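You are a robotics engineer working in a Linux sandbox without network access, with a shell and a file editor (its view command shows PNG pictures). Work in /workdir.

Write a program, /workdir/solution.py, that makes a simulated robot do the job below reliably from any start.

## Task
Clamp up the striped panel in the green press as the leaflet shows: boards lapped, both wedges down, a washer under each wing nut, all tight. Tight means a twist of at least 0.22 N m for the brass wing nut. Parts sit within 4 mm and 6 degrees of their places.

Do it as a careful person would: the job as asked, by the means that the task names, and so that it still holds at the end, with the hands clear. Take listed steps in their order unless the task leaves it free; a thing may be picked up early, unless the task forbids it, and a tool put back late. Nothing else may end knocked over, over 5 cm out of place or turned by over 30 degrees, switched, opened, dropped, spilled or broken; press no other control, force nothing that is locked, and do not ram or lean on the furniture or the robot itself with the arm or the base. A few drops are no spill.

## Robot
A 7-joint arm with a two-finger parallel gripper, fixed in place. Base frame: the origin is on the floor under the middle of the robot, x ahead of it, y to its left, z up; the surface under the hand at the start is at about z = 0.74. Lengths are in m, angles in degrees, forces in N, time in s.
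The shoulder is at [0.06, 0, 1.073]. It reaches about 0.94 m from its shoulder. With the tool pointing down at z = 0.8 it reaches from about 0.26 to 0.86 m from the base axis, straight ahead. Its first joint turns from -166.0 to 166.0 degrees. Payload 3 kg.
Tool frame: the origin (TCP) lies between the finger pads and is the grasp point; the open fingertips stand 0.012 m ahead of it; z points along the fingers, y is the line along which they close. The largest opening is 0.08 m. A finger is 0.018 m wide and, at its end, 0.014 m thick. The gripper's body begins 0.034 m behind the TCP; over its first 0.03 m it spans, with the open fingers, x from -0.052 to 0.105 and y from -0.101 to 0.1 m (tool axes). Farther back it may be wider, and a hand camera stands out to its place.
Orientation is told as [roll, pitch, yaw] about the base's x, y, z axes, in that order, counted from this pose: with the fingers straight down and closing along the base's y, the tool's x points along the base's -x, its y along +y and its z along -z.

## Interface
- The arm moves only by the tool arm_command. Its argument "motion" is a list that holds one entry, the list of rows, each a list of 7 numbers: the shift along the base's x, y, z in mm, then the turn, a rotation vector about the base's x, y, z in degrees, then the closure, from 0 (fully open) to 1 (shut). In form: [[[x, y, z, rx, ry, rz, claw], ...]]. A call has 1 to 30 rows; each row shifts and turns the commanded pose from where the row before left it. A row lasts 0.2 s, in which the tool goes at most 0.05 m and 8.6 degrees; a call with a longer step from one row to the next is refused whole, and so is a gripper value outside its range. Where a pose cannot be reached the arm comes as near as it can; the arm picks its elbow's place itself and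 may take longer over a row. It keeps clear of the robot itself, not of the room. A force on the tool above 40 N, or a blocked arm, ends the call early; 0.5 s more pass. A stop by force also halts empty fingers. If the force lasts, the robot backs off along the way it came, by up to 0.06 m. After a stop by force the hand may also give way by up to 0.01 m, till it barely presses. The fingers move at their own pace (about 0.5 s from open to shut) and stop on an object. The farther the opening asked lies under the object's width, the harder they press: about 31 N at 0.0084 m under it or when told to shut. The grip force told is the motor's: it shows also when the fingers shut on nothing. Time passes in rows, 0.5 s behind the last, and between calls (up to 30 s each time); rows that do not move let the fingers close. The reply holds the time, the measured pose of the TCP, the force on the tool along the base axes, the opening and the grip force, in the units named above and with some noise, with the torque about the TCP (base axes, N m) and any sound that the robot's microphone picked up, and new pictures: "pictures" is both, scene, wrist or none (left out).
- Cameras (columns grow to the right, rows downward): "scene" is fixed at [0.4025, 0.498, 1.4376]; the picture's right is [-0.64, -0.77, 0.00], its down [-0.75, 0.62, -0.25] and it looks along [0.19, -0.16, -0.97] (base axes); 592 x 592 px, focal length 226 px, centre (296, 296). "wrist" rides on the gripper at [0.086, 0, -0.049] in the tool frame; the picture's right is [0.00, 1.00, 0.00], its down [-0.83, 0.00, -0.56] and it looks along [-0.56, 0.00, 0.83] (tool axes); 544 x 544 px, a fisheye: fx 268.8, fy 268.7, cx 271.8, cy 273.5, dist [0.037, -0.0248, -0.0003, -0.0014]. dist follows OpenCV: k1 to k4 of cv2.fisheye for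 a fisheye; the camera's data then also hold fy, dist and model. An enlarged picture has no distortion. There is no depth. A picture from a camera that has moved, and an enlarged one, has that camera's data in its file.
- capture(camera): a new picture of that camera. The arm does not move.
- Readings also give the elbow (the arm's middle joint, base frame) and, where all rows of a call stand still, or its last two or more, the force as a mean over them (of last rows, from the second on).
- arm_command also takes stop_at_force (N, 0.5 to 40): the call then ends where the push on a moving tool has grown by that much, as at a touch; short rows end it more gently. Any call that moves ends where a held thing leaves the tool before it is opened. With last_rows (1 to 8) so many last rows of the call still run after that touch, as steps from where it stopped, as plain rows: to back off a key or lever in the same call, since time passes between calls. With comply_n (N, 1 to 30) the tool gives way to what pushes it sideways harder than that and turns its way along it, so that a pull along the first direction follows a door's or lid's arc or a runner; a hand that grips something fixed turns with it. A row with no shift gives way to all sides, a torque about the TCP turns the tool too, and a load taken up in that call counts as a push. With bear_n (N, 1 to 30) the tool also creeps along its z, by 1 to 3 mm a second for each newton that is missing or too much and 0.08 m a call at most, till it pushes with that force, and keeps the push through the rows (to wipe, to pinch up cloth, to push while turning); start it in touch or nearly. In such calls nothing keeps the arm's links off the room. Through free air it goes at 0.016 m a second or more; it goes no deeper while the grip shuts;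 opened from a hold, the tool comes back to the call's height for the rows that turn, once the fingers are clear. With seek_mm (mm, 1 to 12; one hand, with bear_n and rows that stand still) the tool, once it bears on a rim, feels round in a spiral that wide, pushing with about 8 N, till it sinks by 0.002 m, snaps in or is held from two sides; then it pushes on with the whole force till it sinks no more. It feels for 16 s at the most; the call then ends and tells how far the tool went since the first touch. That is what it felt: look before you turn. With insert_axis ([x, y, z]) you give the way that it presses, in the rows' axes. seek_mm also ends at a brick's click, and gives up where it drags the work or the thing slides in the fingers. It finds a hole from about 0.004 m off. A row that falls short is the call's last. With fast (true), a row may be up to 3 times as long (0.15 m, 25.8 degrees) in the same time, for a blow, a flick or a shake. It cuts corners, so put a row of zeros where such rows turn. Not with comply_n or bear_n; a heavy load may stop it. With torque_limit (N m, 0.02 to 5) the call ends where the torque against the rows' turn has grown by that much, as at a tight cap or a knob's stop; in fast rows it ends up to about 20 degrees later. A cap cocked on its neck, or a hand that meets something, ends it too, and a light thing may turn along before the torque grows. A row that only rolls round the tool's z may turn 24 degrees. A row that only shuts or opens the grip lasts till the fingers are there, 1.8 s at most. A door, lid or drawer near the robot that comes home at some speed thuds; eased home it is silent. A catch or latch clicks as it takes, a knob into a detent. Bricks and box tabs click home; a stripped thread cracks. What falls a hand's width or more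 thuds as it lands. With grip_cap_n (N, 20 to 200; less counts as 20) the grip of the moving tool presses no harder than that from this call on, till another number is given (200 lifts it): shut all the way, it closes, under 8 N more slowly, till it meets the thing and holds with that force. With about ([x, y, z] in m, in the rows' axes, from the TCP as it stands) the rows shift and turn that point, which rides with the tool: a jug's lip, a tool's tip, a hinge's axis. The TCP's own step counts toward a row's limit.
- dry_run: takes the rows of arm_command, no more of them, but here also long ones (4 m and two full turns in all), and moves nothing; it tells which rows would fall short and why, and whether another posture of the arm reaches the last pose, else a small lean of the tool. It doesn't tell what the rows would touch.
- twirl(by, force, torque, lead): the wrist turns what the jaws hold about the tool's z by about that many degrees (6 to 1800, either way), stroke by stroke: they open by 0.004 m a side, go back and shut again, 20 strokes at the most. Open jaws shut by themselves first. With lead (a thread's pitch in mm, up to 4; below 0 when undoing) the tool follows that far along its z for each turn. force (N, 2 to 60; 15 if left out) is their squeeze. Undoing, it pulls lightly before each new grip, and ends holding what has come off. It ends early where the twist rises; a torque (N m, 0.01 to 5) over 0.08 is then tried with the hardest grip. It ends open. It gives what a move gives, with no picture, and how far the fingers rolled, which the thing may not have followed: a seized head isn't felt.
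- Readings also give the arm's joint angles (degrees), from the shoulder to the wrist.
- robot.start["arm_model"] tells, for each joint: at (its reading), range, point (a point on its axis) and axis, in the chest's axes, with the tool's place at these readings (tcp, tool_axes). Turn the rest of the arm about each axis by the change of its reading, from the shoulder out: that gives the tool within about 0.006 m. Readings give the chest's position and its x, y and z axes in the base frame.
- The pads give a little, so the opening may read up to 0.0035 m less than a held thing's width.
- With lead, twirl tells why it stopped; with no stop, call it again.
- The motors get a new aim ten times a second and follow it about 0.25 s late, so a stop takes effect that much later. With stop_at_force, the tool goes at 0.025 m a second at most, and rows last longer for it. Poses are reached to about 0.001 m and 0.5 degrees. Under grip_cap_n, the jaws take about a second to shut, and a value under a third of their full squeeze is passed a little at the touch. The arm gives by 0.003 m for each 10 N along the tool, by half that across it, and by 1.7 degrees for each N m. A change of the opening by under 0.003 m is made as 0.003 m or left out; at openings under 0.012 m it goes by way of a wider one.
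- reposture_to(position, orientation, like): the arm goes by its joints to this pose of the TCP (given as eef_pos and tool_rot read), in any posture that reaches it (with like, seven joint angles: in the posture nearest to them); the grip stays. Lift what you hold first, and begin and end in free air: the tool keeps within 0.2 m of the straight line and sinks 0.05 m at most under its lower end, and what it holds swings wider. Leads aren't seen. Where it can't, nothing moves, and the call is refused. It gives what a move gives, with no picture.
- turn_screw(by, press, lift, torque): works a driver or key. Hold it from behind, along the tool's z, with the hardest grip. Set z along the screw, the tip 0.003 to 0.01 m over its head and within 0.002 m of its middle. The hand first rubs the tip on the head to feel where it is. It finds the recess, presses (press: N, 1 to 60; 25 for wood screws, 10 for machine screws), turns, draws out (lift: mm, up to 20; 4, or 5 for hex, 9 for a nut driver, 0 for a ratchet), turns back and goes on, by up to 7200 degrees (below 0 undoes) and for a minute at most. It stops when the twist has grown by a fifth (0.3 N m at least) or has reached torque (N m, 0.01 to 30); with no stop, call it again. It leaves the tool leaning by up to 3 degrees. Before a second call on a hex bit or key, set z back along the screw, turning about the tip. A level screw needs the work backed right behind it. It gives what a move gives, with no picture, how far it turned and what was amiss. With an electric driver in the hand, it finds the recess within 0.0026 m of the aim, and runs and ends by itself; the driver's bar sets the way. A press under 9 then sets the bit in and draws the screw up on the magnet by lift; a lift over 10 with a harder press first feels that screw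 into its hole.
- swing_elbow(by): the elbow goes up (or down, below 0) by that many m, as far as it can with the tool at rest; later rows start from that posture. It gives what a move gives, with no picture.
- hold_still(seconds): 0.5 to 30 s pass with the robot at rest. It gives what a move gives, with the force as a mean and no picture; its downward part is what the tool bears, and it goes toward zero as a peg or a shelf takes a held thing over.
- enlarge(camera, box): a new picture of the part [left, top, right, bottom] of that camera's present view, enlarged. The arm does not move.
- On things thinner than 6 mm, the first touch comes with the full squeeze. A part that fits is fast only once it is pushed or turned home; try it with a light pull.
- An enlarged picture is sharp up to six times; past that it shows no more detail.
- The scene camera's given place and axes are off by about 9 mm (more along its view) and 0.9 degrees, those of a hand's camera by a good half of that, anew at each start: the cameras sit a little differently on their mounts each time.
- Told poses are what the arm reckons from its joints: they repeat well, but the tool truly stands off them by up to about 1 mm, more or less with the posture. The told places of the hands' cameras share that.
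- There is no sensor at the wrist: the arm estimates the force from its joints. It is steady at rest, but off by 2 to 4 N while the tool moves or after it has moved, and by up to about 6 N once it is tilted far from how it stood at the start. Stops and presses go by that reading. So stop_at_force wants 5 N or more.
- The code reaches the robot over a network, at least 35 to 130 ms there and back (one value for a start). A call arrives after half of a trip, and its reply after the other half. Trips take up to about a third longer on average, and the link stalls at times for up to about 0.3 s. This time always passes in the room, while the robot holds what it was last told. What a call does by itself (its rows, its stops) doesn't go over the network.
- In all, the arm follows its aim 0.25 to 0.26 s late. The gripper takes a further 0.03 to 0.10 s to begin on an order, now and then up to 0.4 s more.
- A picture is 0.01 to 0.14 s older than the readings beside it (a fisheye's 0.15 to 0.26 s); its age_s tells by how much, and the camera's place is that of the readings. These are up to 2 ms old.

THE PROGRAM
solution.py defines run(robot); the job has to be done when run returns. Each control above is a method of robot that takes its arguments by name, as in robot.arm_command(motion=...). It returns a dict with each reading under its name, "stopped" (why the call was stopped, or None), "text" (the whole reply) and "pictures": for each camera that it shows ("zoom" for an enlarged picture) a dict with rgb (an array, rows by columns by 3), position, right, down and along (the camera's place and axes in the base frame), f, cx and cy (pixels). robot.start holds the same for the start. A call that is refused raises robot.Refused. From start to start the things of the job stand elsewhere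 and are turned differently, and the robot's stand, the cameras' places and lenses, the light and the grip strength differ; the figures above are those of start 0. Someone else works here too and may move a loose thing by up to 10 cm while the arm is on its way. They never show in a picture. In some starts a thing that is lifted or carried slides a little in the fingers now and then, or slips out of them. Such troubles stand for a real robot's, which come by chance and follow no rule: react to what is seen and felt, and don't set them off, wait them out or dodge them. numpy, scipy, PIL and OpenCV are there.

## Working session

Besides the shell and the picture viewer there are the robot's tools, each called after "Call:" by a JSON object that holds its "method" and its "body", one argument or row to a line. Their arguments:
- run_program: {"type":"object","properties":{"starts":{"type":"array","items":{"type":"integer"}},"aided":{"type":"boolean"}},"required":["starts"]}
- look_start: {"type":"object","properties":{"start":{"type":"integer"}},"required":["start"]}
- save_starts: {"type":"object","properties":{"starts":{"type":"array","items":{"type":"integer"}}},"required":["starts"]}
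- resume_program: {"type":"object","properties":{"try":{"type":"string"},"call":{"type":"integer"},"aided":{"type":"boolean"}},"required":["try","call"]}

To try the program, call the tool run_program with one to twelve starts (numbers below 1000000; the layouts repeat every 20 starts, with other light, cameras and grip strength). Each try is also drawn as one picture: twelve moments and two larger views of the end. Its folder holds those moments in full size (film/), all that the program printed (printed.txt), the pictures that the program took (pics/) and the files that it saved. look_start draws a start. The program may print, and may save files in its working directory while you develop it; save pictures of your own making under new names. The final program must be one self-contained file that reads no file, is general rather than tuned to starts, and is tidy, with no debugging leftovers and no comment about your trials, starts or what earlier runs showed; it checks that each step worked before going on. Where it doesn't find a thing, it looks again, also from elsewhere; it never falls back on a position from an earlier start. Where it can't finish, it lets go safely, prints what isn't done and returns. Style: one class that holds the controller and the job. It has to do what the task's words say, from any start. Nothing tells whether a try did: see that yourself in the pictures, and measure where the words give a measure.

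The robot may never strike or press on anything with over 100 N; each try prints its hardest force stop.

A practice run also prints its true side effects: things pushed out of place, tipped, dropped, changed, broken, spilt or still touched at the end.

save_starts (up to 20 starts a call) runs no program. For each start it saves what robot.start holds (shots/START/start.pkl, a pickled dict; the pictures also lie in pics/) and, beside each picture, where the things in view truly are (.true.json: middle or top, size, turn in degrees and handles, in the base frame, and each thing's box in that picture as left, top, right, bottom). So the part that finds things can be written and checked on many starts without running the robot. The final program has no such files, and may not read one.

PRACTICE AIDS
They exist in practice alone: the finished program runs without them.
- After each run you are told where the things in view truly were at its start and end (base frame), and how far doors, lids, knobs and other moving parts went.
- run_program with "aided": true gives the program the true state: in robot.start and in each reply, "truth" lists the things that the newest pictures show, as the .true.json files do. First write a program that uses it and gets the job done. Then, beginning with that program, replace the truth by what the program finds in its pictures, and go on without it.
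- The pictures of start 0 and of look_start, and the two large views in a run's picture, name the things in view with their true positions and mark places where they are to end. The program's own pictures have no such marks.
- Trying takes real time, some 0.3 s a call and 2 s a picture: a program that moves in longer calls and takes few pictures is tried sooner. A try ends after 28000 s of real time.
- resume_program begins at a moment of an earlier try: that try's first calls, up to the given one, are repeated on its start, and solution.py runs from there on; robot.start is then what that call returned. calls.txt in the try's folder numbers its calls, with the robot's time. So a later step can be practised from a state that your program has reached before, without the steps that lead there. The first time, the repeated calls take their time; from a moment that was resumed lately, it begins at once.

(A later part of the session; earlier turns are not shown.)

Call:
{"method": "run_program", "body": {
  "starts": [42,45,46,47,49,51,52,53,55,56,57,58]
}}

```text
start 42: the program ran to its end; ended at 1189 s after 817 calls; force stops 3, the hardest at 44 N; side effects: none; picture: runs/030_start42/film.png
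truly, at the start (base frame, m): walnut edge board middle [0.514, 0.323, 0.755], turned -85.0 degrees; pale lapped board middle [0.556, 0.524, 0.755], turned 111.0 degrees; walnut lapped board middle [0.305, 0.438, 0.755], turned 5.0 degrees; pale lapped board middle [0.606, 0.396, 0.754], turned -83.0 degrees; walnut lapped board middle [0.503, 0.451, 0.755], turned -85.0 degrees; pale edge board middle [0.36, 0.474, 0.755], turned -170.0 degrees; beech wedge middle [0.375, 0.297, 0.774], turned -174.0 degrees; beech wedge middle [0.403, 0.352, 0.774], turned -67.0 degrees; oak caul middle [0.471, -0.118, 0.756], turned 4.0 degrees; thick washer middle [0.504, -0.323, 0.758], turned -86.0 degrees; oak caul middle [0.474, -0.166, 0.756], turned 4.0 degrees; thick washer middle [0.543, -0.32, 0.758], turned -86.0 degrees; oak caul middle [0.477, -0.214, 0.756], turned 4.0 degrees; thick washer middle [0.582, -0.318, 0.758], turned -86.0 degrees; oak caul middle [0.48, -0.262, 0.756], turned 4.0 degrees; thick washer middle [0.622, -0.315, 0.758], turned -86.0 degrees
truly, at the end (base frame, m): walnut edge board middle [0.44, 0.203, 0.783], turned -102.0 degrees; pale lapped board middle [0.433, 0.174, 0.783], turned -102.0 degrees; walnut lapped board middle [0.427, 0.145, 0.783], turned -102.0 degrees; pale lapped board middle [0.421, 0.116, 0.783], turned -102.0 degrees; walnut lapped board middle [0.414, 0.086, 0.783], turned -102.0 degrees; pale edge board middle [0.408, 0.057, 0.783], turned -102.0 degrees; beech wedge middle [0.381, 0.033, 0.786], turned 78.0 degrees; beech wedge middle [0.424, 0.023, 0.786], turned 78.0 degrees; oak caul middle [0.477, 0.111, 0.798], turned 78.0 degrees; thick washer middle [0.395, 0.264, 0.808], turned 120.0 degrees; oak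 caul middle [0.368, 0.136, 0.768], turned 78.0 degrees; thick washer middle [0.319, -0.182, 0.767], turned -46.0 degrees; oak caul middle [0.368, 0.135, 0.798], turned 78.0 degrees; thick washer middle [0.511, 0.272, 0.784], turned -118.0 degrees; oak caul middle [0.477, 0.112, 0.768], turned 78.0 degrees; thick washer middle [0.45, -0.017, 0.808], turned 73.0 degrees
failed tries 7 |    [817] extra: {'heard': 'thud'} | == call 817 t=1189 cpu=74 real=2806 end

start 45: the program ran to its end; ended at 638 s after 426 calls; force stops 0; side effects: none; picture: runs/030_start45/film.png
truly, at the start (base frame, m): walnut edge board middle [0.56, 0.465, 0.755], turned -87.0 degrees; pale lapped board middle [0.55, 0.657, 0.755], turned -87.0 degrees; walnut lapped board middle [0.301, 0.561, 0.75], turned 3.0 degrees; pale lapped board middle [0.557, 0.529, 0.755], turned -87.0 degrees; walnut lapped board middle [0.553, 0.593, 0.755], turned -87.0 degrees; pale edge board middle [0.419, 0.564, 0.755], turned -9.0 degrees; beech wedge middle [0.446, 0.433, 0.774], turned -27.0 degrees; beech wedge middle [0.347, 0.436, 0.774], turned -154.0 degrees; oak caul middle [0.456, -0.003, 0.756], turned 1.0 degrees; thick washer middle [0.478, -0.208, 0.758], turned -89.0 degrees; oak caul middle [0.456, -0.051, 0.756], turned 1.0 degrees; thick washer middle [0.517, -0.208, 0.758], turned -89.0 degrees; oak caul middle [0.457, -0.099, 0.756], turned 1.0 degrees; thick washer middle [0.557, -0.208, 0.758], turned -89.0 degrees; oak caul middle [0.457, -0.147, 0.756], turned 1.0 degrees; thick washer middle [0.596, -0.207, 0.758], turned -89.0 degrees
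truly, at the end (base frame, m): walnut edge board middle [0.485, 0.3, 0.783], turned -91.0 degrees; pale lapped board middle [0.482, 0.209, 0.783], turned -91.0 degrees; walnut lapped board middle [0.301, 0.561, 0.75], turned 3.0 degrees; pale lapped board middle [0.485, 0.27, 0.783], turned -91.0 degrees; walnut lapped board middle [0.483, 0.24, 0.783], turned -91.0 degrees; pale edge board middle [0.419, 0.564, 0.755], turned -9.0 degrees; beech wedge middle [0.446, 0.433, 0.774], turned -27.0 degrees; beech wedge middle [0.347, 0.436, 0.774], turned -154.0 degrees; oak caul middle [0.456, -0.003, 0.756], turned 1.0 degrees; thick washer middle [0.478, -0.208, 0.758], turned -89.0 degrees; oak caul middle [0.538, 0.216, 0.768], turned 88.0 degrees; thick washer middle [0.517, -0.208, 0.758], turned -89.0 degrees; oak caul middle [0.457, -0.099, 0.756], turned 1.0 degrees; thick washer middle [0.557, -0.208, 0.758], turned -89.0 degrees; oak caul middle [0.426, 0.22, 0.768], turned 88.0 degrees; thick washer middle [0.596, -0.207, 0.758], turned -89.0 degrees
failed tries 7 | Stopped because the lapped board could not be put in its place. Not done: the boards, the wedges, the upper cauls, the washers, the wing nuts. | == call 426 t=638 cpu=74 real=1024 end

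start 46: the program ran to its end; ended at 1812 s after 1142 calls; force stops 0; side effects: none; picture: runs/030_start46/film.png
truly, at the start (base frame, m): walnut edge board middle [0.58, 0.294, 0.755], turned -97.0 degrees; pale lapped board middle [0.604, 0.485, 0.755], turned -97.0 degrees; walnut lapped board middle [0.4, 0.45, 0.755], turned -7.0 degrees; pale lapped board middle [0.588, 0.358, 0.755], turned -97.0 degrees; walnut lapped board middle [0.596, 0.421, 0.755], turned -97.0 degrees; pale edge board middle [0.456, 0.466, 0.755], turned 171.0 degrees; beech wedge middle [0.444, 0.257, 0.763], turned -95.0 degrees; beech wedge middle [0.401, 0.292, 0.774], turned -28.0 degrees; oak caul middle [0.452, -0.144, 0.756], turned -11.0 degrees; thick washer middle [0.433, -0.35, 0.758], turned -101.0 degrees; oak caul middle [0.443, -0.191, 0.756], turned -11.0 degrees; thick washer middle [0.472, -0.357, 0.758], turned -101.0 degrees; oak caul middle [0.434, -0.238, 0.756], turned -11.0 degrees; thick washer middle [0.511, -0.365, 0.758], turned -101.0 degrees; oak caul middle [0.425, -0.285, 0.756], turned -11.0 degrees; thick washer middle [0.549, -0.372, 0.758], turned -101.0 degrees
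truly, at the end (base frame, m): walnut edge board middle [0.494, 0.147, 0.783], turned -94.0 degrees; pale lapped board middle [0.493, 0.117, 0.783], turned -94.0 degrees; walnut lapped board middle [0.491, 0.087, 0.783], turned -94.0 degrees; pale lapped board middle [0.489, 0.058, 0.783], turned -94.0 degrees; walnut lapped board middle [0.486, 0.028, 0.783], turned -94.0 degrees; pale edge board middle [0.484, -0.002, 0.783], turned -94.0 degrees; beech wedge middle [0.461, -0.032, 0.786], turned -94.0 degrees; beech wedge middle [0.504, -0.035, 0.786], turned 86.0 degrees; oak caul middle [0.433, 0.068, 0.798], turned -94.0 degrees; thick washer middle [0.536, -0.071, 0.808], turned 122.0 degrees; oak caul middle [0.433, 0.068, 0.768], turned -94.0 degrees; thick washer middle [0.424, -0.064, 0.808], turned 110.0 degrees; oak caul middle [0.545, 0.06, 0.768], turned -94.0 degrees; thick washer middle [0.554, 0.191, 0.808], turned 125.0 degrees; oak caul middle [0.544, 0.061, 0.798], turned -94.0 degrees; thick washer middle [0.442, 0.199, 0.808], turned -76.0 degrees
failed tries 7 | [1141] nut48 nut  [301.06  29.84  -5.92] [  0.   -0.3 -74.5] sup 0.77  cpu 0.6  | == call 1142 t=1812 cpu=138 real=3522 end

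start 47: the program ran to its end; ended at 1762 s after 1179 calls; force stops 0; side effects: none; picture: runs/030_start47/film.png
truly, at the start (base frame, m): walnut edge board middle [0.422, 0.49, 0.755], turned -77.0 degrees; pale lapped board middle [0.38, 0.678, 0.755], turned -77.0 degrees; walnut lapped board middle [0.16, 0.624, 0.755], turned -140.0 degrees; pale lapped board middle [0.408, 0.553, 0.755], turned -77.0 degrees; walnut lapped board middle [0.394, 0.615, 0.755], turned -77.0 degrees; pale edge board middle [0.268, 0.591, 0.755], turned 13.0 degrees; beech wedge middle [0.273, 0.475, 0.774], turned -117.0 degrees; beech wedge middle [0.31, 0.413, 0.762], turned -77.0 degrees; oak caul middle [0.441, 0.056, 0.756], turned 15.0 degrees; thick washer middle [0.513, -0.138, 0.758], turned -75.0 degrees; oak caul middle [0.454, 0.009, 0.756], turned 15.0 degrees; thick washer middle [0.551, -0.128, 0.758], turned -75.0 degrees; oak caul middle [0.466, -0.037, 0.756], turned 15.0 degrees; thick washer middle [0.589, -0.118, 0.758], turned -75.0 degrees; oak caul middle [0.478, -0.083, 0.756], turned 15.0 degrees; thick washer middle [0.628, -0.108, 0.758], turned -75.0 degrees
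truly, at the end (base frame, m): walnut edge board middle [0.386, 0.341, 0.783], turned -78.0 degrees; pale lapped board middle [0.392, 0.312, 0.783], turned -78.0 degrees; walnut lapped board middle [0.41, 0.224, 0.783], turned -78.0 degrees; pale lapped board middle [0.403, 0.253, 0.783], turned -78.0 degrees; walnut lapped board middle [0.398, 0.283, 0.783], turned -78.0 degrees; pale edge board middle [0.416, 0.195, 0.783], turned -79.0 degrees; beech wedge middle [0.444, 0.169, 0.786], turned 101.0 degrees; beech wedge middle [0.401, 0.16, 0.786], turned 101.0 degrees; oak caul middle [0.348, 0.249, 0.798], turned 101.0 degrees; thick washer middle [0.484, 0.142, 0.808], turned 146.0 degrees; oak caul middle [0.457, 0.271, 0.798], turned -78.0 degrees; thick washer middle [0.43, 0.401, 0.808], turned 169.0 degrees; oak caul middle [0.457, 0.272, 0.768], turned -78.0 degrees; thick washer middle [0.374, 0.119, 0.807], turned 146.0 degrees; oak caul middle [0.348, 0.248, 0.768], turned 102.0 degrees; thick washer middle [0.321, 0.378, 0.808], turned -46.0 degrees
failed tries 1 | The panel is clamped up. | == call 1179 t=1762 cpu=85 real=4703 end

start 49: the program ran to its end; ended at 1554 s after 1065 calls; force stops 1, the hardest at 40 N; side effects: none; picture: runs/030_start49/film.png
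truly, at the start (base frame, m): walnut edge board middle [0.493, 0.464, 0.755], turned -82.0 degrees; pale lapped board middle [0.464, 0.69, 0.754], turned -61.0 degrees; walnut lapped board middle [0.278, 0.566, 0.755], turned 8.0 degrees; pale lapped board middle [0.484, 0.528, 0.755], turned -82.0 degrees; walnut lapped board middle [0.475, 0.591, 0.755], turned -82.0 degrees; pale edge board middle [0.348, 0.576, 0.755], turned 8.0 degrees; beech wedge middle [0.346, 0.435, 0.774], turned -76.0 degrees; beech wedge middle [0.262, 0.442, 0.774], turned 2.0 degrees; oak caul middle [0.526, 0.039, 0.756], turned 12.0 degrees; thick washer middle [0.588, -0.158, 0.758], turned -78.0 degrees; oak caul middle [0.536, -0.008, 0.756], turned 12.0 degrees; thick washer middle [0.627, -0.15, 0.758], turned -78.0 degrees; oak caul middle [0.546, -0.055, 0.756], turned 12.0 degrees; thick washer middle [0.665, -0.142, 0.758], turned -78.0 degrees; oak caul middle [0.556, -0.102, 0.756], turned 12.0 degrees; thick washer middle [0.704, -0.134, 0.758], turned -78.0 degrees
truly, at the end (base frame, m): walnut edge board middle [0.469, 0.329, 0.783], turned -79.0 degrees; pale lapped board middle [0.485, 0.241, 0.783], turned -79.0 degrees; walnut lapped board middle [0.48, 0.27, 0.783], turned -79.0 degrees; pale lapped board middle [0.474, 0.299, 0.783], turned -79.0 degrees; walnut lapped board middle [0.491, 0.211, 0.783], turned -79.0 degrees; pale edge board middle [0.496, 0.182, 0.783], turned -79.0 degrees; beech wedge middle [0.523, 0.156, 0.786], turned -81.0 degrees; beech wedge middle [0.479, 0.148, 0.787], turned -79.0 degrees; oak caul middle [0.428, 0.237, 0.768], turned 101.0 degrees; thick washer middle [0.564, 0.128, 0.807], turned -82.0 degrees; oak caul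 middle [0.428, 0.237, 0.798], turned -79.0 degrees; thick washer middle [0.453, 0.108, 0.808], turned -68.0 degrees; oak caul middle [0.539, 0.258, 0.798], turned -79.0 degrees; thick washer middle [0.515, 0.387, 0.808], turned -58.0 degrees; oak caul middle [0.539, 0.258, 0.768], turned -80.0 degrees; thick washer middle [0.403, 0.367, 0.809], turned -84.0 degrees
failed tries 2 | Stopped because a nut does not stand on its stud. Not done: the wing nuts. | == call 1065 t=1554 cpu=85 real=3857 end

start 51: the program ran to its end; ended at 844 s after 551 calls; force stops 0; side effects: none; picture: runs/030_start51/film.png
truly, at the start (base frame, m): walnut edge board middle [0.444, 0.538, 0.755], turned -87.0 degrees; pale lapped board middle [0.436, 0.729, 0.755], turned -87.0 degrees; walnut lapped board middle [0.25, 0.631, 0.755], turned 6.0 degrees; pale lapped board middle [0.441, 0.602, 0.755], turned -87.0 degrees; walnut lapped board middle [0.438, 0.666, 0.755], turned -87.0 degrees; pale edge board middle [0.31, 0.664, 0.755], turned 3.0 degrees; beech wedge middle [0.402, 0.471, 0.766], turned 168.0 degrees; beech wedge middle [0.331, 0.551, 0.774], turned -92.0 degrees; oak caul middle [0.45, 0.076, 0.756], turned 5.0 degrees; thick washer middle [0.488, -0.128, 0.758], turned -85.0 degrees; oak caul middle [0.455, 0.028, 0.756], turned 5.0 degrees; thick washer middle [0.527, -0.124, 0.758], turned -85.0 degrees; oak caul middle [0.459, -0.02, 0.756], turned 5.0 degrees; thick washer middle [0.567, -0.121, 0.758], turned -85.0 degrees; oak caul middle [0.463, -0.067, 0.756], turned 5.0 degrees; thick washer middle [0.606, -0.117, 0.758], turned -85.0 degrees
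truly, at the end (base frame, m): walnut edge board middle [0.422, 0.363, 0.783], turned -82.0 degrees; pale lapped board middle [0.435, 0.275, 0.783], turned -82.0 degrees; walnut lapped board middle [0.431, 0.304, 0.783], turned -82.0 degrees; pale lapped board middle [0.427, 0.334, 0.783], turned -82.0 degrees; walnut lapped board middle [0.439, 0.245, 0.783], turned -82.0 degrees; pale edge board middle [0.444, 0.215, 0.783], turned -81.0 degrees; beech wedge middle [0.402, 0.471, 0.766], turned 168.0 degrees; beech wedge middle [0.47, 0.188, 0.786], turned -83.0 degrees; oak caul middle [0.379, 0.273, 0.768], turned 98.0 degrees; thick washer middle [0.488, -0.128, 0.758], turned -85.0 degrees; oak caul middle [0.49, 0.289, 0.768], turned 98.0 degrees; thick washer middle [0.527, -0.124, 0.758], turned -85.0 degrees; oak caul middle [0.459, -0.02, 0.756], turned 5.0 degrees; thick washer middle [0.567, -0.121, 0.758], turned -85.0 degrees; oak caul middle [0.489, -0.051, 0.756], turned 4.0 degrees; thick washer middle [0.606, -0.117, 0.758], turned -85.0 degrees
failed tries 8 | Stopped because the wedge could not be put in its place. Not done: the wedges, the upper cauls, the washers, the wing nuts. | == call 551 t=844 cpu=85 real=1351 end

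start 52: the program ran to its end; ended at 540 s after 369 calls; force stops 0; side effects: none; picture: runs/030_start52/film.png
truly, at the start (base frame, m): walnut edge board middle [0.415, 0.607, 0.755], turned -57.0 degrees; pale lapped board middle [0.353, 0.796, 0.755], turned -65.0 degrees; walnut lapped board middle [0.158, 0.597, 0.755], turned -179.0 degrees; pale lapped board middle [0.38, 0.661, 0.755], turned -57.0 degrees; walnut lapped board middle [0.345, 0.715, 0.755], turned -57.0 degrees; pale edge board middle [0.235, 0.648, 0.755], turned 33.0 degrees; beech wedge middle [0.305, 0.541, 0.774], turned -57.0 degrees; beech wedge middle [0.253, 0.417, 0.751], turned -145.0 degrees; oak caul middle [0.594, 0.194, 0.756], turned 33.0 degrees; thick washer middle [0.723, 0.033, 0.758], turned -57.0 degrees; oak caul middle [0.62, 0.154, 0.756], turned 33.0 degrees; thick washer middle [0.756, 0.054, 0.758], turned -57.0 degrees; oak caul middle [0.646, 0.114, 0.756], turned 33.0 degrees; thick washer middle [0.789, 0.076, 0.758], turned -57.0 degrees; oak caul middle [0.673, 0.073, 0.756], turned 33.0 degrees; thick washer middle [0.822, 0.097, 0.758], turned -57.0 degrees
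truly, at the end (base frame, m): walnut edge board middle [0.439, 0.449, 0.783], turned -57.0 degrees; pale lapped board middle [0.353, 0.796, 0.755], turned -65.0 degrees; walnut lapped board middle [0.158, 0.597, 0.755], turned -179.0 degrees; pale lapped board middle [0.456, 0.424, 0.783], turned -57.0 degrees; walnut lapped board middle [0.472, 0.398, 0.783], turned -57.0 degrees; pale edge board middle [0.235, 0.648, 0.755], turned 33.0 degrees; beech wedge middle [0.305, 0.541, 0.774], turned -57.0 degrees; beech wedge middle [0.253, 0.417, 0.751], turned -145.0 degrees; oak caul middle [0.594, 0.194, 0.756], turned 33.0 degrees; thick washer middle [0.723, 0.033, 0.758], turned -57.0 degrees; oak caul middle [0.438, 0.349, 0.768], turned -57.0 degrees; thick washer middle [0.756, 0.054, 0.758], turned -57.0 degrees; oak caul middle [0.532, 0.41, 0.768], turned -57.0 degrees; thick washer middle [0.789, 0.076, 0.758], turned -57.0 degrees; oak caul middle [0.673, 0.073, 0.756], turned 33.0 degrees; thick washer middle [0.822, 0.097, 0.758], turned -57.0 degrees
failed tries 7 | Stopped because the lapped board could not be put in its place. Not done: the boards, the wedges, the upper cauls, the washers, the wing nuts. | == call 369 t=540 cpu=58 real=868 end

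start 53: the program ran to its end; ended at 1791 s after 1161 calls; force stops 0; side effects: none; picture: runs/030_start53/film.png
truly, at the start (base frame, m): walnut edge board middle [0.54, 0.332, 0.755], turned -91.0 degrees; pale lapped board middle [0.579, 0.527, 0.755], turned -101.0 degrees; walnut lapped board middle [0.346, 0.469, 0.755], turned -1.0 degrees; pale lapped board middle [0.542, 0.396, 0.755], turned -91.0 degrees; walnut lapped board middle [0.543, 0.46, 0.755], turned -91.0 degrees; pale edge board middle [0.416, 0.467, 0.755], turned -1.0 degrees; beech wedge middle [0.414, 0.278, 0.751], turned -163.0 degrees; beech wedge middle [0.27, 0.369, 0.751], turned 85.0 degrees; oak caul middle [0.461, -0.127, 0.756], turned 4.0 degrees; thick washer middle [0.497, -0.331, 0.758], turned -86.0 degrees; oak caul middle [0.465, -0.175, 0.756], turned 4.0 degrees; thick washer middle [0.536, -0.328, 0.758], turned -86.0 degrees; oak caul middle [0.469, -0.222, 0.756], turned 4.0 degrees; thick washer middle [0.575, -0.325, 0.758], turned -86.0 degrees; oak caul middle [0.472, -0.27, 0.756], turned 4.0 degrees; thick washer middle [0.615, -0.322, 0.758], turned -86.0 degrees
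truly, at the end (base frame, m): walnut edge board middle [0.474, 0.159, 0.783], turned -90.0 degrees; pale lapped board middle [0.474, 0.129, 0.783], turned -90.0 degrees; walnut lapped board middle [0.474, 0.1, 0.783], turned -90.0 degrees; pale lapped board middle [0.475, 0.07, 0.783], turned -90.0 degrees; walnut lapped board middle [0.475, 0.04, 0.783], turned -90.0 degrees; pale edge board middle [0.475, 0.01, 0.783], turned -90.0 degrees; beech wedge middle [0.453, -0.021, 0.786], turned 90.0 degrees; beech wedge middle [0.497, -0.021, 0.786], turned -89.0 degrees; oak caul middle [0.419, 0.076, 0.798], turned -90.0 degrees; thick washer middle [0.531, -0.055, 0.808], turned -19.0 degrees; oak caul middle [0.53, 0.077, 0.798], turned -90.0 degrees; thick washer middle [0.42, -0.056, 0.808], turned 141.0 degrees; oak caul middle [0.418, 0.076, 0.768], turned -90.0 degrees; thick washer middle [0.417, 0.208, 0.808], turned 169.0 degrees; oak caul middle [0.531, 0.076, 0.768], turned -89.0 degrees; thick washer middle [0.529, 0.208, 0.808], turned 141.0 degrees
failed tries 8 | Stopped because the nut could not be put in its place. Not done: the wing nuts. | == call 1161 t=1791 cpu=126 real=3724 end

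start 55: the program ran to its end; ended at 881 s after 577 calls; force stops 0; side effects: none; picture: runs/030_start55/film.png
truly, at the start (base frame, m): walnut edge board middle [0.175, 0.647, 0.755], turned -52.0 degrees; pale lapped board middle [0.056, 0.798, 0.755], turned -52.0 degrees; walnut lapped board middle [-0.112, 0.67, 0.755], turned -145.0 degrees; pale lapped board middle [0.135, 0.698, 0.755], turned -52.0 degrees; walnut lapped board middle [0.096, 0.748, 0.755], turned -52.0 degrees; pale edge board middle [-0.007, 0.672, 0.755], turned 38.0 degrees; beech wedge middle [-0.003, 0.523, 0.774], turned 80.0 degrees; beech wedge middle [0.076, 0.492, 0.752], turned -53.0 degrees; oak caul middle [0.412, 0.273, 0.756], turned 37.0 degrees; thick washer middle [0.552, 0.121, 0.758], turned -53.0 degrees; oak caul middle [0.441, 0.235, 0.756], turned 37.0 degrees; thick washer middle [0.584, 0.145, 0.758], turned -53.0 degrees; oak caul middle [0.47, 0.197, 0.756], turned 37.0 degrees; thick washer middle [0.615, 0.169, 0.758], turned -53.0 degrees; oak caul middle [0.499, 0.158, 0.756], turned 37.0 degrees; thick washer middle [0.647, 0.193, 0.758], turned -53.0 degrees
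truly, at the end (base frame, m): walnut edge board middle [0.232, 0.508, 0.783], turned -52.0 degrees; pale lapped board middle [0.287, 0.438, 0.783], turned -52.0 degrees; walnut lapped board middle [0.269, 0.461, 0.783], turned -52.0 degrees; pale lapped board middle [0.251, 0.485, 0.783], turned -52.0 degrees; walnut lapped board middle [0.305, 0.414, 0.783], turned -52.0 degrees; pale edge board middle [0.324, 0.391, 0.783], turned -52.0 degrees; beech wedge middle [0.36, 0.379, 0.786], turned -53.0 degrees; beech wedge middle [0.076, 0.492, 0.752], turned -53.0 degrees; oak caul middle [0.412, 0.273, 0.756], turned 37.0 degrees; thick washer middle [0.552, 0.121, 0.758], turned -53.0 degrees; oak caul middle [0.239, 0.409, 0.768], turned 128.0 degrees; thick washer middle [0.584, 0.145, 0.758], turned -53.0 degrees; oak caul middle [0.461, 0.188, 0.756], turned 36.0 degrees; thick washer middle [0.615, 0.169, 0.758], turned -53.0 degrees; oak caul middle [0.328, 0.477, 0.768], turned 128.0 degrees; thick washer middle [0.647, 0.193, 0.758], turned -53.0 degrees
failed tries 9 | Stopped because the wedge could not be put in its place. Not done: the wedges, the upper cauls, the washers, the wing nuts. | == call 577 t=880 cpu=76 real=1381 end

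start 56: the program ran to its end; ended at 540 s after 346 calls; force stops 0; side effects: none; picture: runs/030_start56/film.png
truly, at the start (base frame, m): walnut edge board middle [0.446, 0.492, 0.755], turned -96.0 degrees; pale lapped board middle [0.507, 0.726, 0.755], turned -87.0 degrees; walnut lapped board middle [0.235, 0.596, 0.755], turned 10.0 degrees; pale lapped board middle [0.441, 0.562, 0.755], turned -80.0 degrees; walnut lapped board middle [0.43, 0.625, 0.755], turned -80.0 degrees; pale edge board middle [0.304, 0.607, 0.755], turned 10.0 degrees; beech wedge middle [0.176, 0.462, 0.751], turned -83.0 degrees; beech wedge middle [0.279, 0.481, 0.774], turned -180.0 degrees; oak caul middle [0.443, 0.059, 0.756], turned 6.0 degrees; thick washer middle [0.485, -0.144, 0.758], turned -84.0 degrees; oak caul middle [0.448, 0.011, 0.756], turned 6.0 degrees; thick washer middle [0.524, -0.14, 0.758], turned -84.0 degrees; oak caul middle [0.453, -0.037, 0.756], turned 6.0 degrees; thick washer middle [0.563, -0.136, 0.758], turned -84.0 degrees; oak caul middle [0.447, -0.089, 0.756], turned -178.0 degrees; thick washer middle [0.603, -0.131, 0.758], turned -84.0 degrees
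truly, at the end (base frame, m): walnut edge board middle [0.402, 0.346, 0.783], turned -81.0 degrees; pale lapped board middle [0.507, 0.726, 0.755], turned -87.0 degrees; walnut lapped board middle [0.411, 0.285, 0.783], turned -81.0 degrees; pale lapped board middle [0.407, 0.315, 0.783], turned -81.0 degrees; walnut lapped board middle [0.43, 0.625, 0.755], turned -80.0 degrees; pale edge board middle [0.304, 0.607, 0.755], turned 10.0 degrees; beech wedge middle [0.176, 0.462, 0.751], turned -83.0 degrees; beech wedge middle [0.279, 0.481, 0.774], turned -180.0 degrees; oak caul middle [0.443, 0.059, 0.756], turned 6.0 degrees; thick washer middle [0.485, -0.144, 0.758], turned -84.0 degrees; oak caul middle [0.448, 0.011, 0.756], turned 6.0 degrees; thick washer middle [0.524, -0.14, 0.758], turned -84.0 degrees; oak caul middle [0.358, 0.255, 0.768], turned 99.0 degrees; thick washer middle [0.563, -0.136, 0.758], turned -84.0 degrees; oak caul middle [0.469, 0.273, 0.768], turned -81.0 degrees; thick washer middle [0.603, -0.131, 0.758], turned -84.0 degrees
failed tries 6 | Stopped because the lapped board could not be put in its place. Not done: the boards, the wedges, the upper cauls, the washers, the wing nuts. | == call 346 t=540 cpu=69 real=884 end

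start 57: the program ran to its end; ended at 943 s after 593 calls; force stops 0; side effects: none; picture: runs/030_start57/film.png
truly, at the start (base frame, m): walnut edge board middle [0.59, -0.039, 0.755], turned -138.0 degrees; pale lapped board middle [0.849, 0.019, 0.755], turned -162.0 degrees; walnut lapped board middle [0.581, 0.158, 0.755], turned -44.0 degrees; pale lapped board middle [0.675, -0.029, 0.755], turned -134.0 degrees; walnut lapped board middle [0.72, 0.016, 0.755], turned -134.0 degrees; pale edge board middle [0.631, 0.109, 0.755], turned -44.0 degrees; beech wedge middle [0.521, 0.061, 0.774], turned -94.0 degrees; beech wedge middle [0.41, 0.057, 0.752], turned 26.0 degrees; oak caul middle [0.254, -0.316, 0.756], turned -43.0 degrees; thick washer middle [0.127, -0.48, 0.758], turned -133.0 degrees; oak caul middle [0.221, -0.351, 0.756], turned -43.0 degrees; thick washer middle [0.156, -0.507, 0.758], turned -133.0 degrees; oak caul middle [0.188, -0.386, 0.756], turned -43.0 degrees; thick washer middle [0.185, -0.534, 0.758], turned -133.0 degrees; oak caul middle [0.155, -0.421, 0.756], turned -43.0 degrees; thick washer middle [0.214, -0.561, 0.758], turned -133.0 degrees
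truly, at the end (base frame, m): walnut edge board middle [0.483, -0.136, 0.783], turned -136.0 degrees; pale lapped board middle [0.418, -0.197, 0.783], turned -136.0 degrees; walnut lapped board middle [0.44, -0.177, 0.783], turned -136.0 degrees; pale lapped board middle [0.461, -0.156, 0.783], turned -136.0 degrees; walnut lapped board middle [0.397, -0.218, 0.783], turned -136.0 degrees; pale edge board middle [0.376, -0.241, 0.783], turned -136.0 degrees; beech wedge middle [0.369, -0.277, 0.786], turned 44.0 degrees; beech wedge middle [0.338, -0.246, 0.786], turned 44.0 degrees; oak caul middle [0.254, -0.316, 0.756], turned -43.0 degrees; thick washer middle [0.127, -0.48, 0.758], turned -133.0 degrees; oak caul middle [0.383, -0.154, 0.768], turned -135.0 degrees; thick washer middle [0.156, -0.507, 0.758], turned -133.0 degrees; oak caul middle [0.462, -0.233, 0.798], turned 45.0 degrees; thick washer middle [0.185, -0.534, 0.758], turned -133.0 degrees; oak caul middle [0.462, -0.234, 0.768], turned 44.0 degrees; thick washer middle [0.214, -0.561, 0.758], turned -133.0 degrees
failed tries 7 | Stopped because the caul could not be put in its place. Not done: the upper cauls, the washers, the wing nuts. | == call 593 t=943 cpu=75 real=1497 end

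start 58: the program ran to its end; ended at 1537 s after 1081 calls; force stops 5, the hardest at 72 N; side effects: bp nut3 is still touched; picture: runs/030_start58/film.png
truly, at the start (base frame, m): walnut edge board middle [0.25, 0.633, 0.755], turned -45.0 degrees; pale lapped board middle [0.115, 0.769, 0.755], turned -45.0 degrees; walnut lapped board middle [-0.044, 0.652, 0.755], turned 58.0 degrees; pale lapped board middle [0.205, 0.678, 0.755], turned -45.0 degrees; walnut lapped board middle [0.16, 0.724, 0.755], turned -45.0 degrees; pale edge board middle [0.066, 0.637, 0.755], turned 45.0 degrees; beech wedge middle [0.07, 0.45, 0.766], turned 124.0 degrees; beech wedge middle [0.04, 0.507, 0.774], turned 97.0 degrees; oak caul middle [0.443, 0.262, 0.748], turned 28.0 degrees; thick washer middle [0.612, 0.073, 0.758], turned -57.0 degrees; oak caul middle [0.509, 0.194, 0.756], turned 33.0 degrees; thick washer middle [0.645, 0.095, 0.758], turned -57.0 degrees; oak caul middle [0.535, 0.154, 0.756], turned 33.0 degrees; thick washer middle [0.678, 0.117, 0.758], turned -57.0 degrees; oak caul middle [0.561, 0.114, 0.756], turned 33.0 degrees; thick washer middle [0.711, 0.139, 0.758], turned -57.0 degrees
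truly, at the end (base frame, m): walnut edge board middle [0.125, 0.501, 0.792], turned -22.0 degrees; pale lapped board middle [0.208, 0.468, 0.789], turned -22.0 degrees; walnut lapped board middle [0.236, 0.457, 0.788], turned -22.0 degrees; pale lapped board middle [0.152, 0.49, 0.791], turned -22.0 degrees; walnut lapped board middle [0.18, 0.479, 0.79], turned -22.0 degrees; pale edge board middle [0.263, 0.447, 0.787], turned -22.0 degrees; beech wedge middle [0.283, 0.415, 0.789], turned 158.0 degrees; beech wedge middle [0.3, 0.456, 0.789], turned -22.0 degrees; oak caul middle [0.181, 0.419, 0.803], turned 159.0 degrees; thick washer middle [0.345, 0.474, 0.811], turned -25.0 degrees; oak caul middle [0.222, 0.523, 0.775], turned 159.0 degrees; thick washer middle [0.303, 0.371, 0.809], turned -18.0 degrees; oak caul middle [0.181, 0.419, 0.773], turned 158.0 degrees; thick washer middle [0.1, 0.57, 0.819], turned 164.0 degrees; oak caul middle [0.223, 0.522, 0.805], turned 159.0 degrees; thick washer middle [0.059, 0.466, 0.818], turned -84.0 degrees
failed tries 8 |    [1080] arm_command stopped: stopped in row 5: the force on the tool passed its limit at 66 N (the  [0.0841, 0.5643, 0.8458] [1.8, 3.4, -0.7] [-0.23 | == call 1081 t=1537 cpu=100 real=3521 end
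```

```bash
cd /workdir; cat > dev/fails.sh <<'E'
#!/bin/sh
for d in /workdir/runs/$1*; do echo "## $(basename $d)"; awk '{if(match($0,/\[[0-9]+\]/))c=substr($0,RSTART,RLENGTH)} /^A try|^Stopped|Error|stock \{.+\}/{sub("A try with the ","");sub(" failed","");sub(/; the commanded.*/,"");sub(/Not done.*/,"");sub(/the arm was stopped on its way: stopped in/,"way"); print c,substr($0,1,90)}' $d/out.txt | awk '{k=$0; sub(/^[^ ]* /,"",k); if(k==p)printf " %s",$1; else printf "%s%s",(NR>1?"\n":""),$0; p=k} END{if(NR)print ""}'; done
E
chmod +x dev/fails.sh; dev/fails.sh 030; grep -E "held|stroke" runs/030_start47/out.txt | grep -v "left the" | cut -c1-100
```

```text
## 030_start42
[159] == call 159 t=242 cpu=38 real=411 stock {'wedge': 2}
[461] caul: the caul is no longer where it was.
[692] nut: a nut does not stand on its stud.
[743] nut: the nut has slipped out of the fingers. [780]
[801] nut: the press is no longer where it was.
[810] nut: way row 22: the force on the tool passed its limit at 40 N (the readings are from aft
[813] nut: way row 8: the force on the tool passed its limit at 44 N (the readings are from afte
[813] Stopped because the nut could not be put in its place. 
## 030_start45
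[169] == call 169 t=272 cpu=39 real=440 stock {'wedge': 2}
[326] lapped board: way row 4: the held thing left the tool
[362] lapped board: there is no way to take the lapped board. [375] [386] [399] [410] [423]
[423] Stopped because the lapped board could not be put in its place. 
## 030_start46
[163] == call 163 t=252 cpu=46 real=429 stock {'wedge': 2}
[213] first board: the first board does not sit well in the fingers.
[833] nut: the fingers did not close on a nut's hub.
[863] nut: way row 19: the held thing left the tool
[879] nut: the press is no longer where it was.
[979] nut: way row 14: the held thing left the tool
[1092] nut: the press is no longer where it was. [1120]
[1120] Stopped because the nut could not be put in its place. 
## 030_start47
[163] == call 163 t=234 cpu=37 real=401 stock {'wedge': 1}
[742] nut: the press is no longer where it was.
## 030_start49
[168] == call 168 t=264 cpu=42 real=434 stock {'wedge': 2}
[207] caul: the caul has slid too far in the fingers.
[235] caul: the caul is no longer where it was.
[1061] Stopped because a nut does not stand on its stud. 
## 030_start51
[167] == call 167 t=257 cpu=45 real=437 stock {'wedge': 1}
[199] caul: the caul is no longer where it was.
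[308] lapped board: the lapped board did not come up.
[491] wedge: there is no way to take the wedge. [502] [513] [524] [535] [548]
[548] Stopped because the wedge could not be put in its place. 
## 030_start52
[228] lapped board: the lapped board is no longer where it was.
[311] lapped board: there is no way to take the lapped board. [322] [333] [344] [355] [366]
[366] Stopped because the lapped board could not be put in its place. 
## 030_start53
[151] == call 151 t=247 cpu=37 real=405 stock {'wedge': 2}
[916] nut: the nut does not come to lie as it is needed. [1003]
[1103] nut: there is no way to take the nut. [1114] [1125] [1136] [1147] [1158]
[1158] Stopped because the nut could not be put in its place. 
## 030_start55
[160] == call 160 t=246 cpu=36 real=420 stock {'wedge': 2}
[168] caul: way row 5: the held thing left the tool
[258] first board: the first board is no longer where it was.
[295] first board: way row 5: the held thing left the tool
[513] wedge: the arm did not reach its goal. [525] [537] [549] [561] [573]
[573] Stopped because the wedge could not be put in its place. 
## 030_start56
[161] == call 161 t=265 cpu=39 real=433 stock {'wedge': 2}
[284] lapped board: there is no way to take the lapped board. [295] [306] [317] [330] [341]
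[341] Stopped because the lapped board could not be put in its place. 
## 030_start57
[160] == call 160 t=260 cpu=37 real=426 stock {'wedge': 2}
[416] wedge: way row 8: the arm was blocked (arm near the robot's body)
[533] caul: there is no way to take the caul. [544] [557] [568] [579] [590]
[590] Stopped because the caul could not be put in its place. 
## 030_start58
[151] == call 151 t=219 cpu=35 real=385 stock {'wedge': 2}
[497] caul: the caul is no longer where it was.
[710] nut: the nut did not go in.
[924] nut: a nut does not stand on its stud.
[960] nut: way row 27: the held thing left the tool
[1062] nut: the press is no longer where it was.
[1071] nut: way row 13: the force on the tool passed its limit at 42 N (the readings are from aft
[1074] nut: way row 5: the force on the tool passed its limit at 72 N (the readings are from afte
[1077] nut: way row 5: the force on the tool passed its limit at 68 N (the readings are from afte
[1077] Stopped because the nut could not be put in its place. 
    [1026] stroke 180 False limit 0.5 Tz open -0.12
    [1031] stroke 180 False limit 0.5 Tz open -0.12
    [1036] stroke 180 False limit 0.5 Tz open -0.27
    [1041] stroke 180 False limit 0.5 Tz open -0.16
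    [1046] stroke 180 False limit 0.5 Tz open -0.15
    [1051] stroke 11 True limit 0.5 Tz open -0.12
    [1064] stroke 91 False limit 0.5 Tz open -0.07
    [1069] stroke 180 False limit 0.5 Tz open -0.11
    [1074] stroke 122 True limit 0.5 Tz open -0.23
    [1087] stroke 58 False limit 0.5 Tz open -0.15
    [1092] stroke 18 True limit 0.5 Tz open -0.09
    [1107] stroke 118 True limit 0.5 Tz open -0.14
      held [0.2, 0.32, 0.62, 0.49] 0.018
    [1124] stroke 14 True limit 0.7 Tz open -0.08
      held [0.1, 0.25, 0.51, 0.43] 0.0174
    [1141] stroke 14 True limit 0.7 Tz open 0.04
      held [0.08, 0.04, 0.32, 0.16] 0.0177
    [1158] stroke 13 True limit 0.7 Tz open -0.05
      held [0.27, 0.3, 0.51, 0.4] 0.0174
    [1175] stroke 49 True limit 0.7 Tz open 0.0
```

```bash
cd /workdir && grep -E "\] wedge[0-9]" runs/030_start{42,49,55}/out.txt | cut -c15-170 | head -24; echo; awk '/\[742\]/{f=1} /== call/{if(f&&n++>0)exit} f' runs/030_start47/out.txt | cut -c1-150 | head -30;  grep -B6 "A try" runs/030_start47/out.txt | cut -c1-170; grep -E "\[10[12345].\] nut gap" runs/030_start47/out.txt
```

```text
42/out.txt:[93] wedge10 wedge  [424.4   -4.24  20.08] [  4.7 -44.  100.6] sup 0.20  cpu 1.9 REJECTED
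42/out.txt:[99] wedge11 wedge  [403.01 117.73   9.96] [-114.1  -41.1  -55.7] sup 0.14  cpu 2.2 REJECTED
42/out.txt:[105] wedge12 wedge  [418.63  48.     3.85] [-97.7  12.2 -88. ] sup 0.17  cpu 1.8 REJECTED
42/out.txt:[387] wedge22 wedge  [-257.35  -47.81   14.94] [   0.1    0.1 -161. ] sup 0.96  cpu 0.7 
42/out.txt:[393] wedge23 wedge  [-204.8   -79.66   14.99] [ 0.   0.1 92.8] sup 0.96  cpu 0.8 
49/out.txt:[96] wedge10 wedge  [391.07   8.94  15.07] [-157.   -32.9  -22.7] sup 0.16  cpu 2.1 REJECTED
49/out.txt:[102] wedge11 wedge  [390.57  52.03  12.24] [-125.1  -24.7  -63. ] sup 0.14  cpu 2.1 REJECTED
49/out.txt:[108] wedge12 wedge  [392.28  87.8   14.91] [-35.5 -28.7  74.4] sup 0.19  cpu 2.0 REJECTED
49/out.txt:[461] wedge26 wedge  [-224.63  -98.35   14.76] [   0.2   -0.1 -178.8] sup 0.95  cpu 0.8 
49/out.txt:[467] wedge27 wedge  [-248.99 -178.75   15.01] [   0.3   -0.2 -100.8] sup 0.95  cpu 0.8 
55/out.txt:[100] wedge10 wedge  [419.62 118.94  -0.85] [-134.4   86.7  134.2] sup 0.15  cpu 1.9 REJECTED
55/out.txt:[106] wedge11 wedge  [422.49 -15.75  15.5 ] [ -16.2  -25.7 -120.8] sup 0.15  cpu 2.1 REJECTED
55/out.txt:[112] wedge12 wedge  [412.96 -57.59  14.85] [ 177.7    3.5 -115.3] sup 0.15  cpu 2.2 REJECTED
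55/out.txt:[203] wedge23 wedge  [-238.66 -177.15   14.9 ] [  0.1   0.1 132.1] sup 0.95  cpu 0.9 
55/out.txt:[209] wedge24 wedge  [-165.67 -133.99   -6.75] [-12.9  86.4 -13.5] sup 0.90  cpu 0.8 

  [742] again [ 1.01 -0.99  0.06] rot 0.6 sup 0.75
     press moved [0. 0.] sup 0.17
A try with the nut failed: the press is no longer where it was.
  [754] in hand [ 0.4  -0.1   0.14] [-0.    0.58 -0.23] sup [0.64 0.66 0.66 0.64 0.64 0.65] open 18.0 
[763] nut25 nut  [305.32  70.82  -5.8 ] [-0.1  0.2 92.8] sup 0.76  cpu 0.6 
     press moved [-5.75 -4.1 ] sup 0.76
  plan nut [411.67 -15.77  -5.65] [  -0.4    0.  -177.4] none cpu 0.0
  plan nut [414.84 -94.61  -5.69] [  -0.2    0.  -177.5] grip [ 0.   0.  10.5] [180.    0.  157.5] slack 5.0 drop 0.0 risk 0.0 cost 0.0 to [132.  -56.
  [771] again [ 0.99 -1.06  0.04] rot 0.3 sup 0.81
     press moved [0.46 0.94] sup 0.77
     press moved [0.01 0.07] sup 0.73
  [782] in hand [-0.41 -0.11  0.07] [-0.02  0.5   0.08] sup [0.77 0.77 0.77 0.77 0.78 0.78] open 16.8 
   [790] arm_command stopped: stopped in row 5: the force on the tool changed by as much as was aske [0.3772, 0.1159, 0.8329] [3.0, -0.6, -0.8] [0.08,
    [790] insert  [132.57 -55.87  73.6 ] [-180.     0.7   52.5] [ 3.  -0.6 -0.8] Tz 0.07 open 16.8
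    [793] nut gap 6.08 yaw off -0 sup 0.78 0.74 washer z 48.55
    [814] nut gap 2.95 yaw off -1 sup 0.79 0.82 washer z 48.57
    [831] nut gap 0.70 yaw off 0 sup 0.79 0.82 washer z 48.05
    [836] nut gap 0.52 yaw off 0 sup 0.74 0.88 washer z 47.78
== call 836 t=1212 cpu=73 real=2463 nut
  plan nut [411.22 -16.94  -5.65] [  -0.4    0.  -177.4] none cpu 0.0
  plan nut [310.24  75.09  -5.8 ] [-0.1  0.2 93. ] grip [ 0.   0.  10.5] [180.    0.  157.5] slack 5.0 drop 0.0 risk 0.0 cost 0.1 to [-132.    56.    
  [839] again [-0.56 -0.13  0.16] rot 0.4 sup 0.74
     press moved [-0.58  0.9 ] sup 0.66
     press moved [0.25 0.1 ] sup 0.66
  [851] in hand [ 0.16 -0.    0.18] [0.01 0.55 0.16] sup [0.68 0.7  0.67 0.69 0.67 0.69] open 16.8 
   [859] arm_command stopped: stopped in row 5: the force on the tool changed by as much as was aske [0.4311, 0.3982, 0.8333] [1.5, -1.0, 1.2] [0.09, 
    [859] insert  [-131.6    55.54   73.56] [-179.9    0.9   82.8] [ 1.5 -1.   1.2] Tz -0.08 open 16.8
    [862] nut gap 6.96 yaw off -0 sup 0.77 0.78 washer z 47.04
    [868] nut gap 6.33 yaw off -0 sup 0.78 0.78 washer z 47.34
    [874] nut gap 5.72 yaw off 0 sup 0.77 0.78 washer z 47.55
    [737] nut gap 0.19 yaw off 2 sup 0.45 0.39 washer z 49.08
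== call 737 t=1052 cpu=70 real=2001 nut
  plan nut [405.97 -21.58  -5.65] [  -0.4    0.  -177.6] none cpu 0.0
  plan nut [ 410.31 -139.8    -5.38] [  -0.2   -0.1 -177.7] grip [ 0.   0.  10.5] [180.   0. 180.] slack 3.2 drop 0.0 risk 0.3 cost 0.7 to [132.  -56.   63.1] [   0.    0
  [742] again [ 1.01 -0.99  0.06] rot 0.6 sup 0.75
     press moved [0. 0.] sup 0.17
A try with the nut failed: the press is no longer where it was.
    [1014] nut gap 0.00 yaw off -1 sup 0.72 0.85 washer z 48.35
    [1019] nut gap 2.18 yaw off -1 sup 0.80 0.93 washer z 48.66
    [1027] nut gap 2.98 yaw off 0 sup 0.73 0.63 washer z 47.13
    [1032] nut gap 2.04 yaw off -0 sup 0.75 0.73 washer z 47.61
    [1037] nut gap 1.67 yaw off 0 sup 0.76 0.63 washer z 47.07
    [1042] nut gap 1.08 yaw off 0 sup 0.81 0.59 washer z 46.73
    [1047] nut gap -1.33 yaw off 3 sup 0.81 0.14 washer z 48.99
    [1052] nut gap -0.25 yaw off 2 sup 0.75 0.86 washer z 48.16
    [1057] nut gap 0.42 yaw off -0 sup 0.73 0.89 washer z 48.85
```

```bash
cd /workdir && cat > dev/seg.sh <<'E'
#!/bin/sh
# seg.sh run from to [width]
awk -v a=$2 -v b=$3 '{if(match($0,/\[[0-9]+\]/))c=substr($0,RSTART+1,RLENGTH-2)+0} c>=a&&c<=b' /workdir/runs/$1/out.txt | sed -E 's/arm_command stopped: stopped in//; s/the force on the tool changed by as much as was aske/touch/; s/ +/ /g; s/\[ /[/g; s/ cpu [0-9.]+//' | cut -c1-${4:-170}
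E
chmod +x dev/seg.sh; dev/seg.sh 030_start47 670 737; echo; dev/seg.sh 030_start42 660 700; echo; dev/seg.sh 030_start46 790 836; echo; dev/seg.sh 030_start58 890 926; echo; dev/seg.sh 030_start49 1035 1065
```

```text
 [671] again [0.54 0.05 -0.04] rot 0.5 sup 0.82
 press moved [0.01 0.73] sup 0.58
 press moved [-0.07 0.16] sup 0.58
 [683] in hand [-0.74 -0.12 -0.1 ] [-0.04 -0.44 -0.15] sup [0.64 0.64 0.64 0.64 0.64 0.64] open 18.0 
 [691] row 5: touch [0.4923, 0.1354, 0.8363] [1.5, -0.6, 1.1] [0.15, 0.02, -0.19] 0.018
 press moved [0.06 -0.08] sup 0.58
 press moved [0.08 -0.17] sup 0.57
 [699] in hand [-0.66 -0.14 -0.11] [-0.08 -1.01 -0.16] sup [0.64 0.65 0.65 0.65 0.66 0.65] open 18.0 
 [707] row 5: touch [0.4914, 0.1356, 0.8325] [0.8, -0.8, 1.8] [-0.01, 0.21, 0.05] 0.018
 [707] insert [132.51 56.27 73.17] [-179.8 -1. 44.6] [0.8 -0.8 1.8] Tz 0.05 open 18.0
 [710] nut gap 7.33 yaw off -22 sup 0.69 0.57 washer z 47.15
 [716] nut gap 6.17 yaw off 0 sup 0.77 0.77 washer z 47.77
 [737] nut gap 0.19 yaw off 2 sup 0.45 0.39 washer z 49.08
== call 737 t=1052 cpu=70 real=2001 nut
 plan nut [405.97 -21.58 -5.65] [-0.4 0. -177.6] none
 plan nut [410.31 -139.8 -5.38] [-0.2 -0.1 -177.7] grip [0. 0. 10.5] [180. 0. 180.] slack 3.2 drop 0.0 risk 0.3 cost 0.7 to [132. -56. 63.1] [0. 0. -135.]

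 [662] row 5: touch [0.5315, -0.0312, 0.8332] [-1.8, -1.0, 2.0] [0.08, -0.23, -0.02] 0.017
 [662] insert [133.33 56.69 74.21] [-179.8 0. 37.6] [-1.8 -1. 2. ] Tz -0.02 open 17.0
 [665] nut gap 6.51 yaw off 0 sup 0.79 0.82 washer z 48.29
 [671] nut gap 5.81 yaw off -0 sup 0.79 0.81 washer z 48.19
 [692] nut gap 2.94 yaw off 0 sup 0.70 0.67 washer z 47.26
A try with the nut failed: a nut does not stand on its stud.
 press moved [-2.29 2.39] sup 0.87

 [795] in hand [-0.59 -0.11 0.62] [-0.04 0.32 0.07] sup [0.71 0.74 0.74 0.74 0.74 0.74] open 17.2 SLID
 [803] row 5: touch [0.4136, -0.0479, 0.8331] [1.9, 0.4, 0.9] [0.04, 0.18, 0.01] 0.0172
 [803] insert [132.38 -55.45 73.53] [179.8 0.4 52.5] [1.9 0.4 0.9] Tz 0.01 open 17.2
 [806] nut gap 6.71 yaw off 0 sup 0.80 0.72 washer z 47.56
 [812] nut gap 6.04 yaw off 0 sup 0.77 0.71 washer z 47.28
 [833] nut gap 2.46 yaw off 0 sup 0.53 0.72 washer z 49.73
A try with the nut failed: the fingers did not close on a nut's hub.
 press moved [-3.6 0.25] sup 0.81

 [894] row 5: touch [0.2969, 0.5541, 0.8328] [0.1, 1.0, 1.7] [-0.12, -0.1, 0.09] 0.0169
 [894] insert [-131.68 56.07 73.12] [180. -0.3 67.4] [0.1 1. 1.7] Tz 0.09 open 16.9
 [897] nut gap 6.72 yaw off 0 sup 0.75 0.72 washer z 47.35
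 [903] nut gap 6.08 yaw off 0 sup 0.75 0.75 washer z 47.65
 [924] nut gap 3.01 yaw off -0 sup 0.72 0.77 washer z 46.88
A try with the nut failed: a nut does not stand on its stud.
 press moved [2.34 -4.25] sup 0.71

 [1035] row 18: the torque grew by the amount asked; the commanded [0.5706, 0.1219, 0.8261] [-0.7, -1.1, 3.2] [0.03, 0.08, -0.07] 0.0179
 [1036] stroke 102 True limit 0.5 Tz open -0.13
 [1037] nut gap -0.64 yaw off 11 sup 0.66 0.81 washer z 47.21
 press moved [-0.3 -0.03] sup 0.63
 [1044] nut gap 0.11 yaw off 1 sup 0.76 0.83 washer z 48.06
 [1051] stroke 119 False limit 0.5 Tz open -0.19
 [1052] nut gap 0.38 yaw off 0 sup 0.71 0.76 washer z 47.41
 [1056] stroke 180 False limit 0.5 Tz open -0.15
 [1057] nut gap -1.99 yaw off 0 sup 0.73 0.17 washer z 48.69
 [1060] row 9: the torque grew by the amount asked; the commanded p [0.4558, 0.0997, 0.8244] [-1.3, -1.9, 4.3] [0.06, 0.33, 0.34] 0.0177
 [1061] stroke 40 True limit 0.5 Tz open -0.07
Stopped because a nut does not stand on its stud. Not done: the wing nuts.
== call 1065 t=1554 cpu=85 real=3857 end
```

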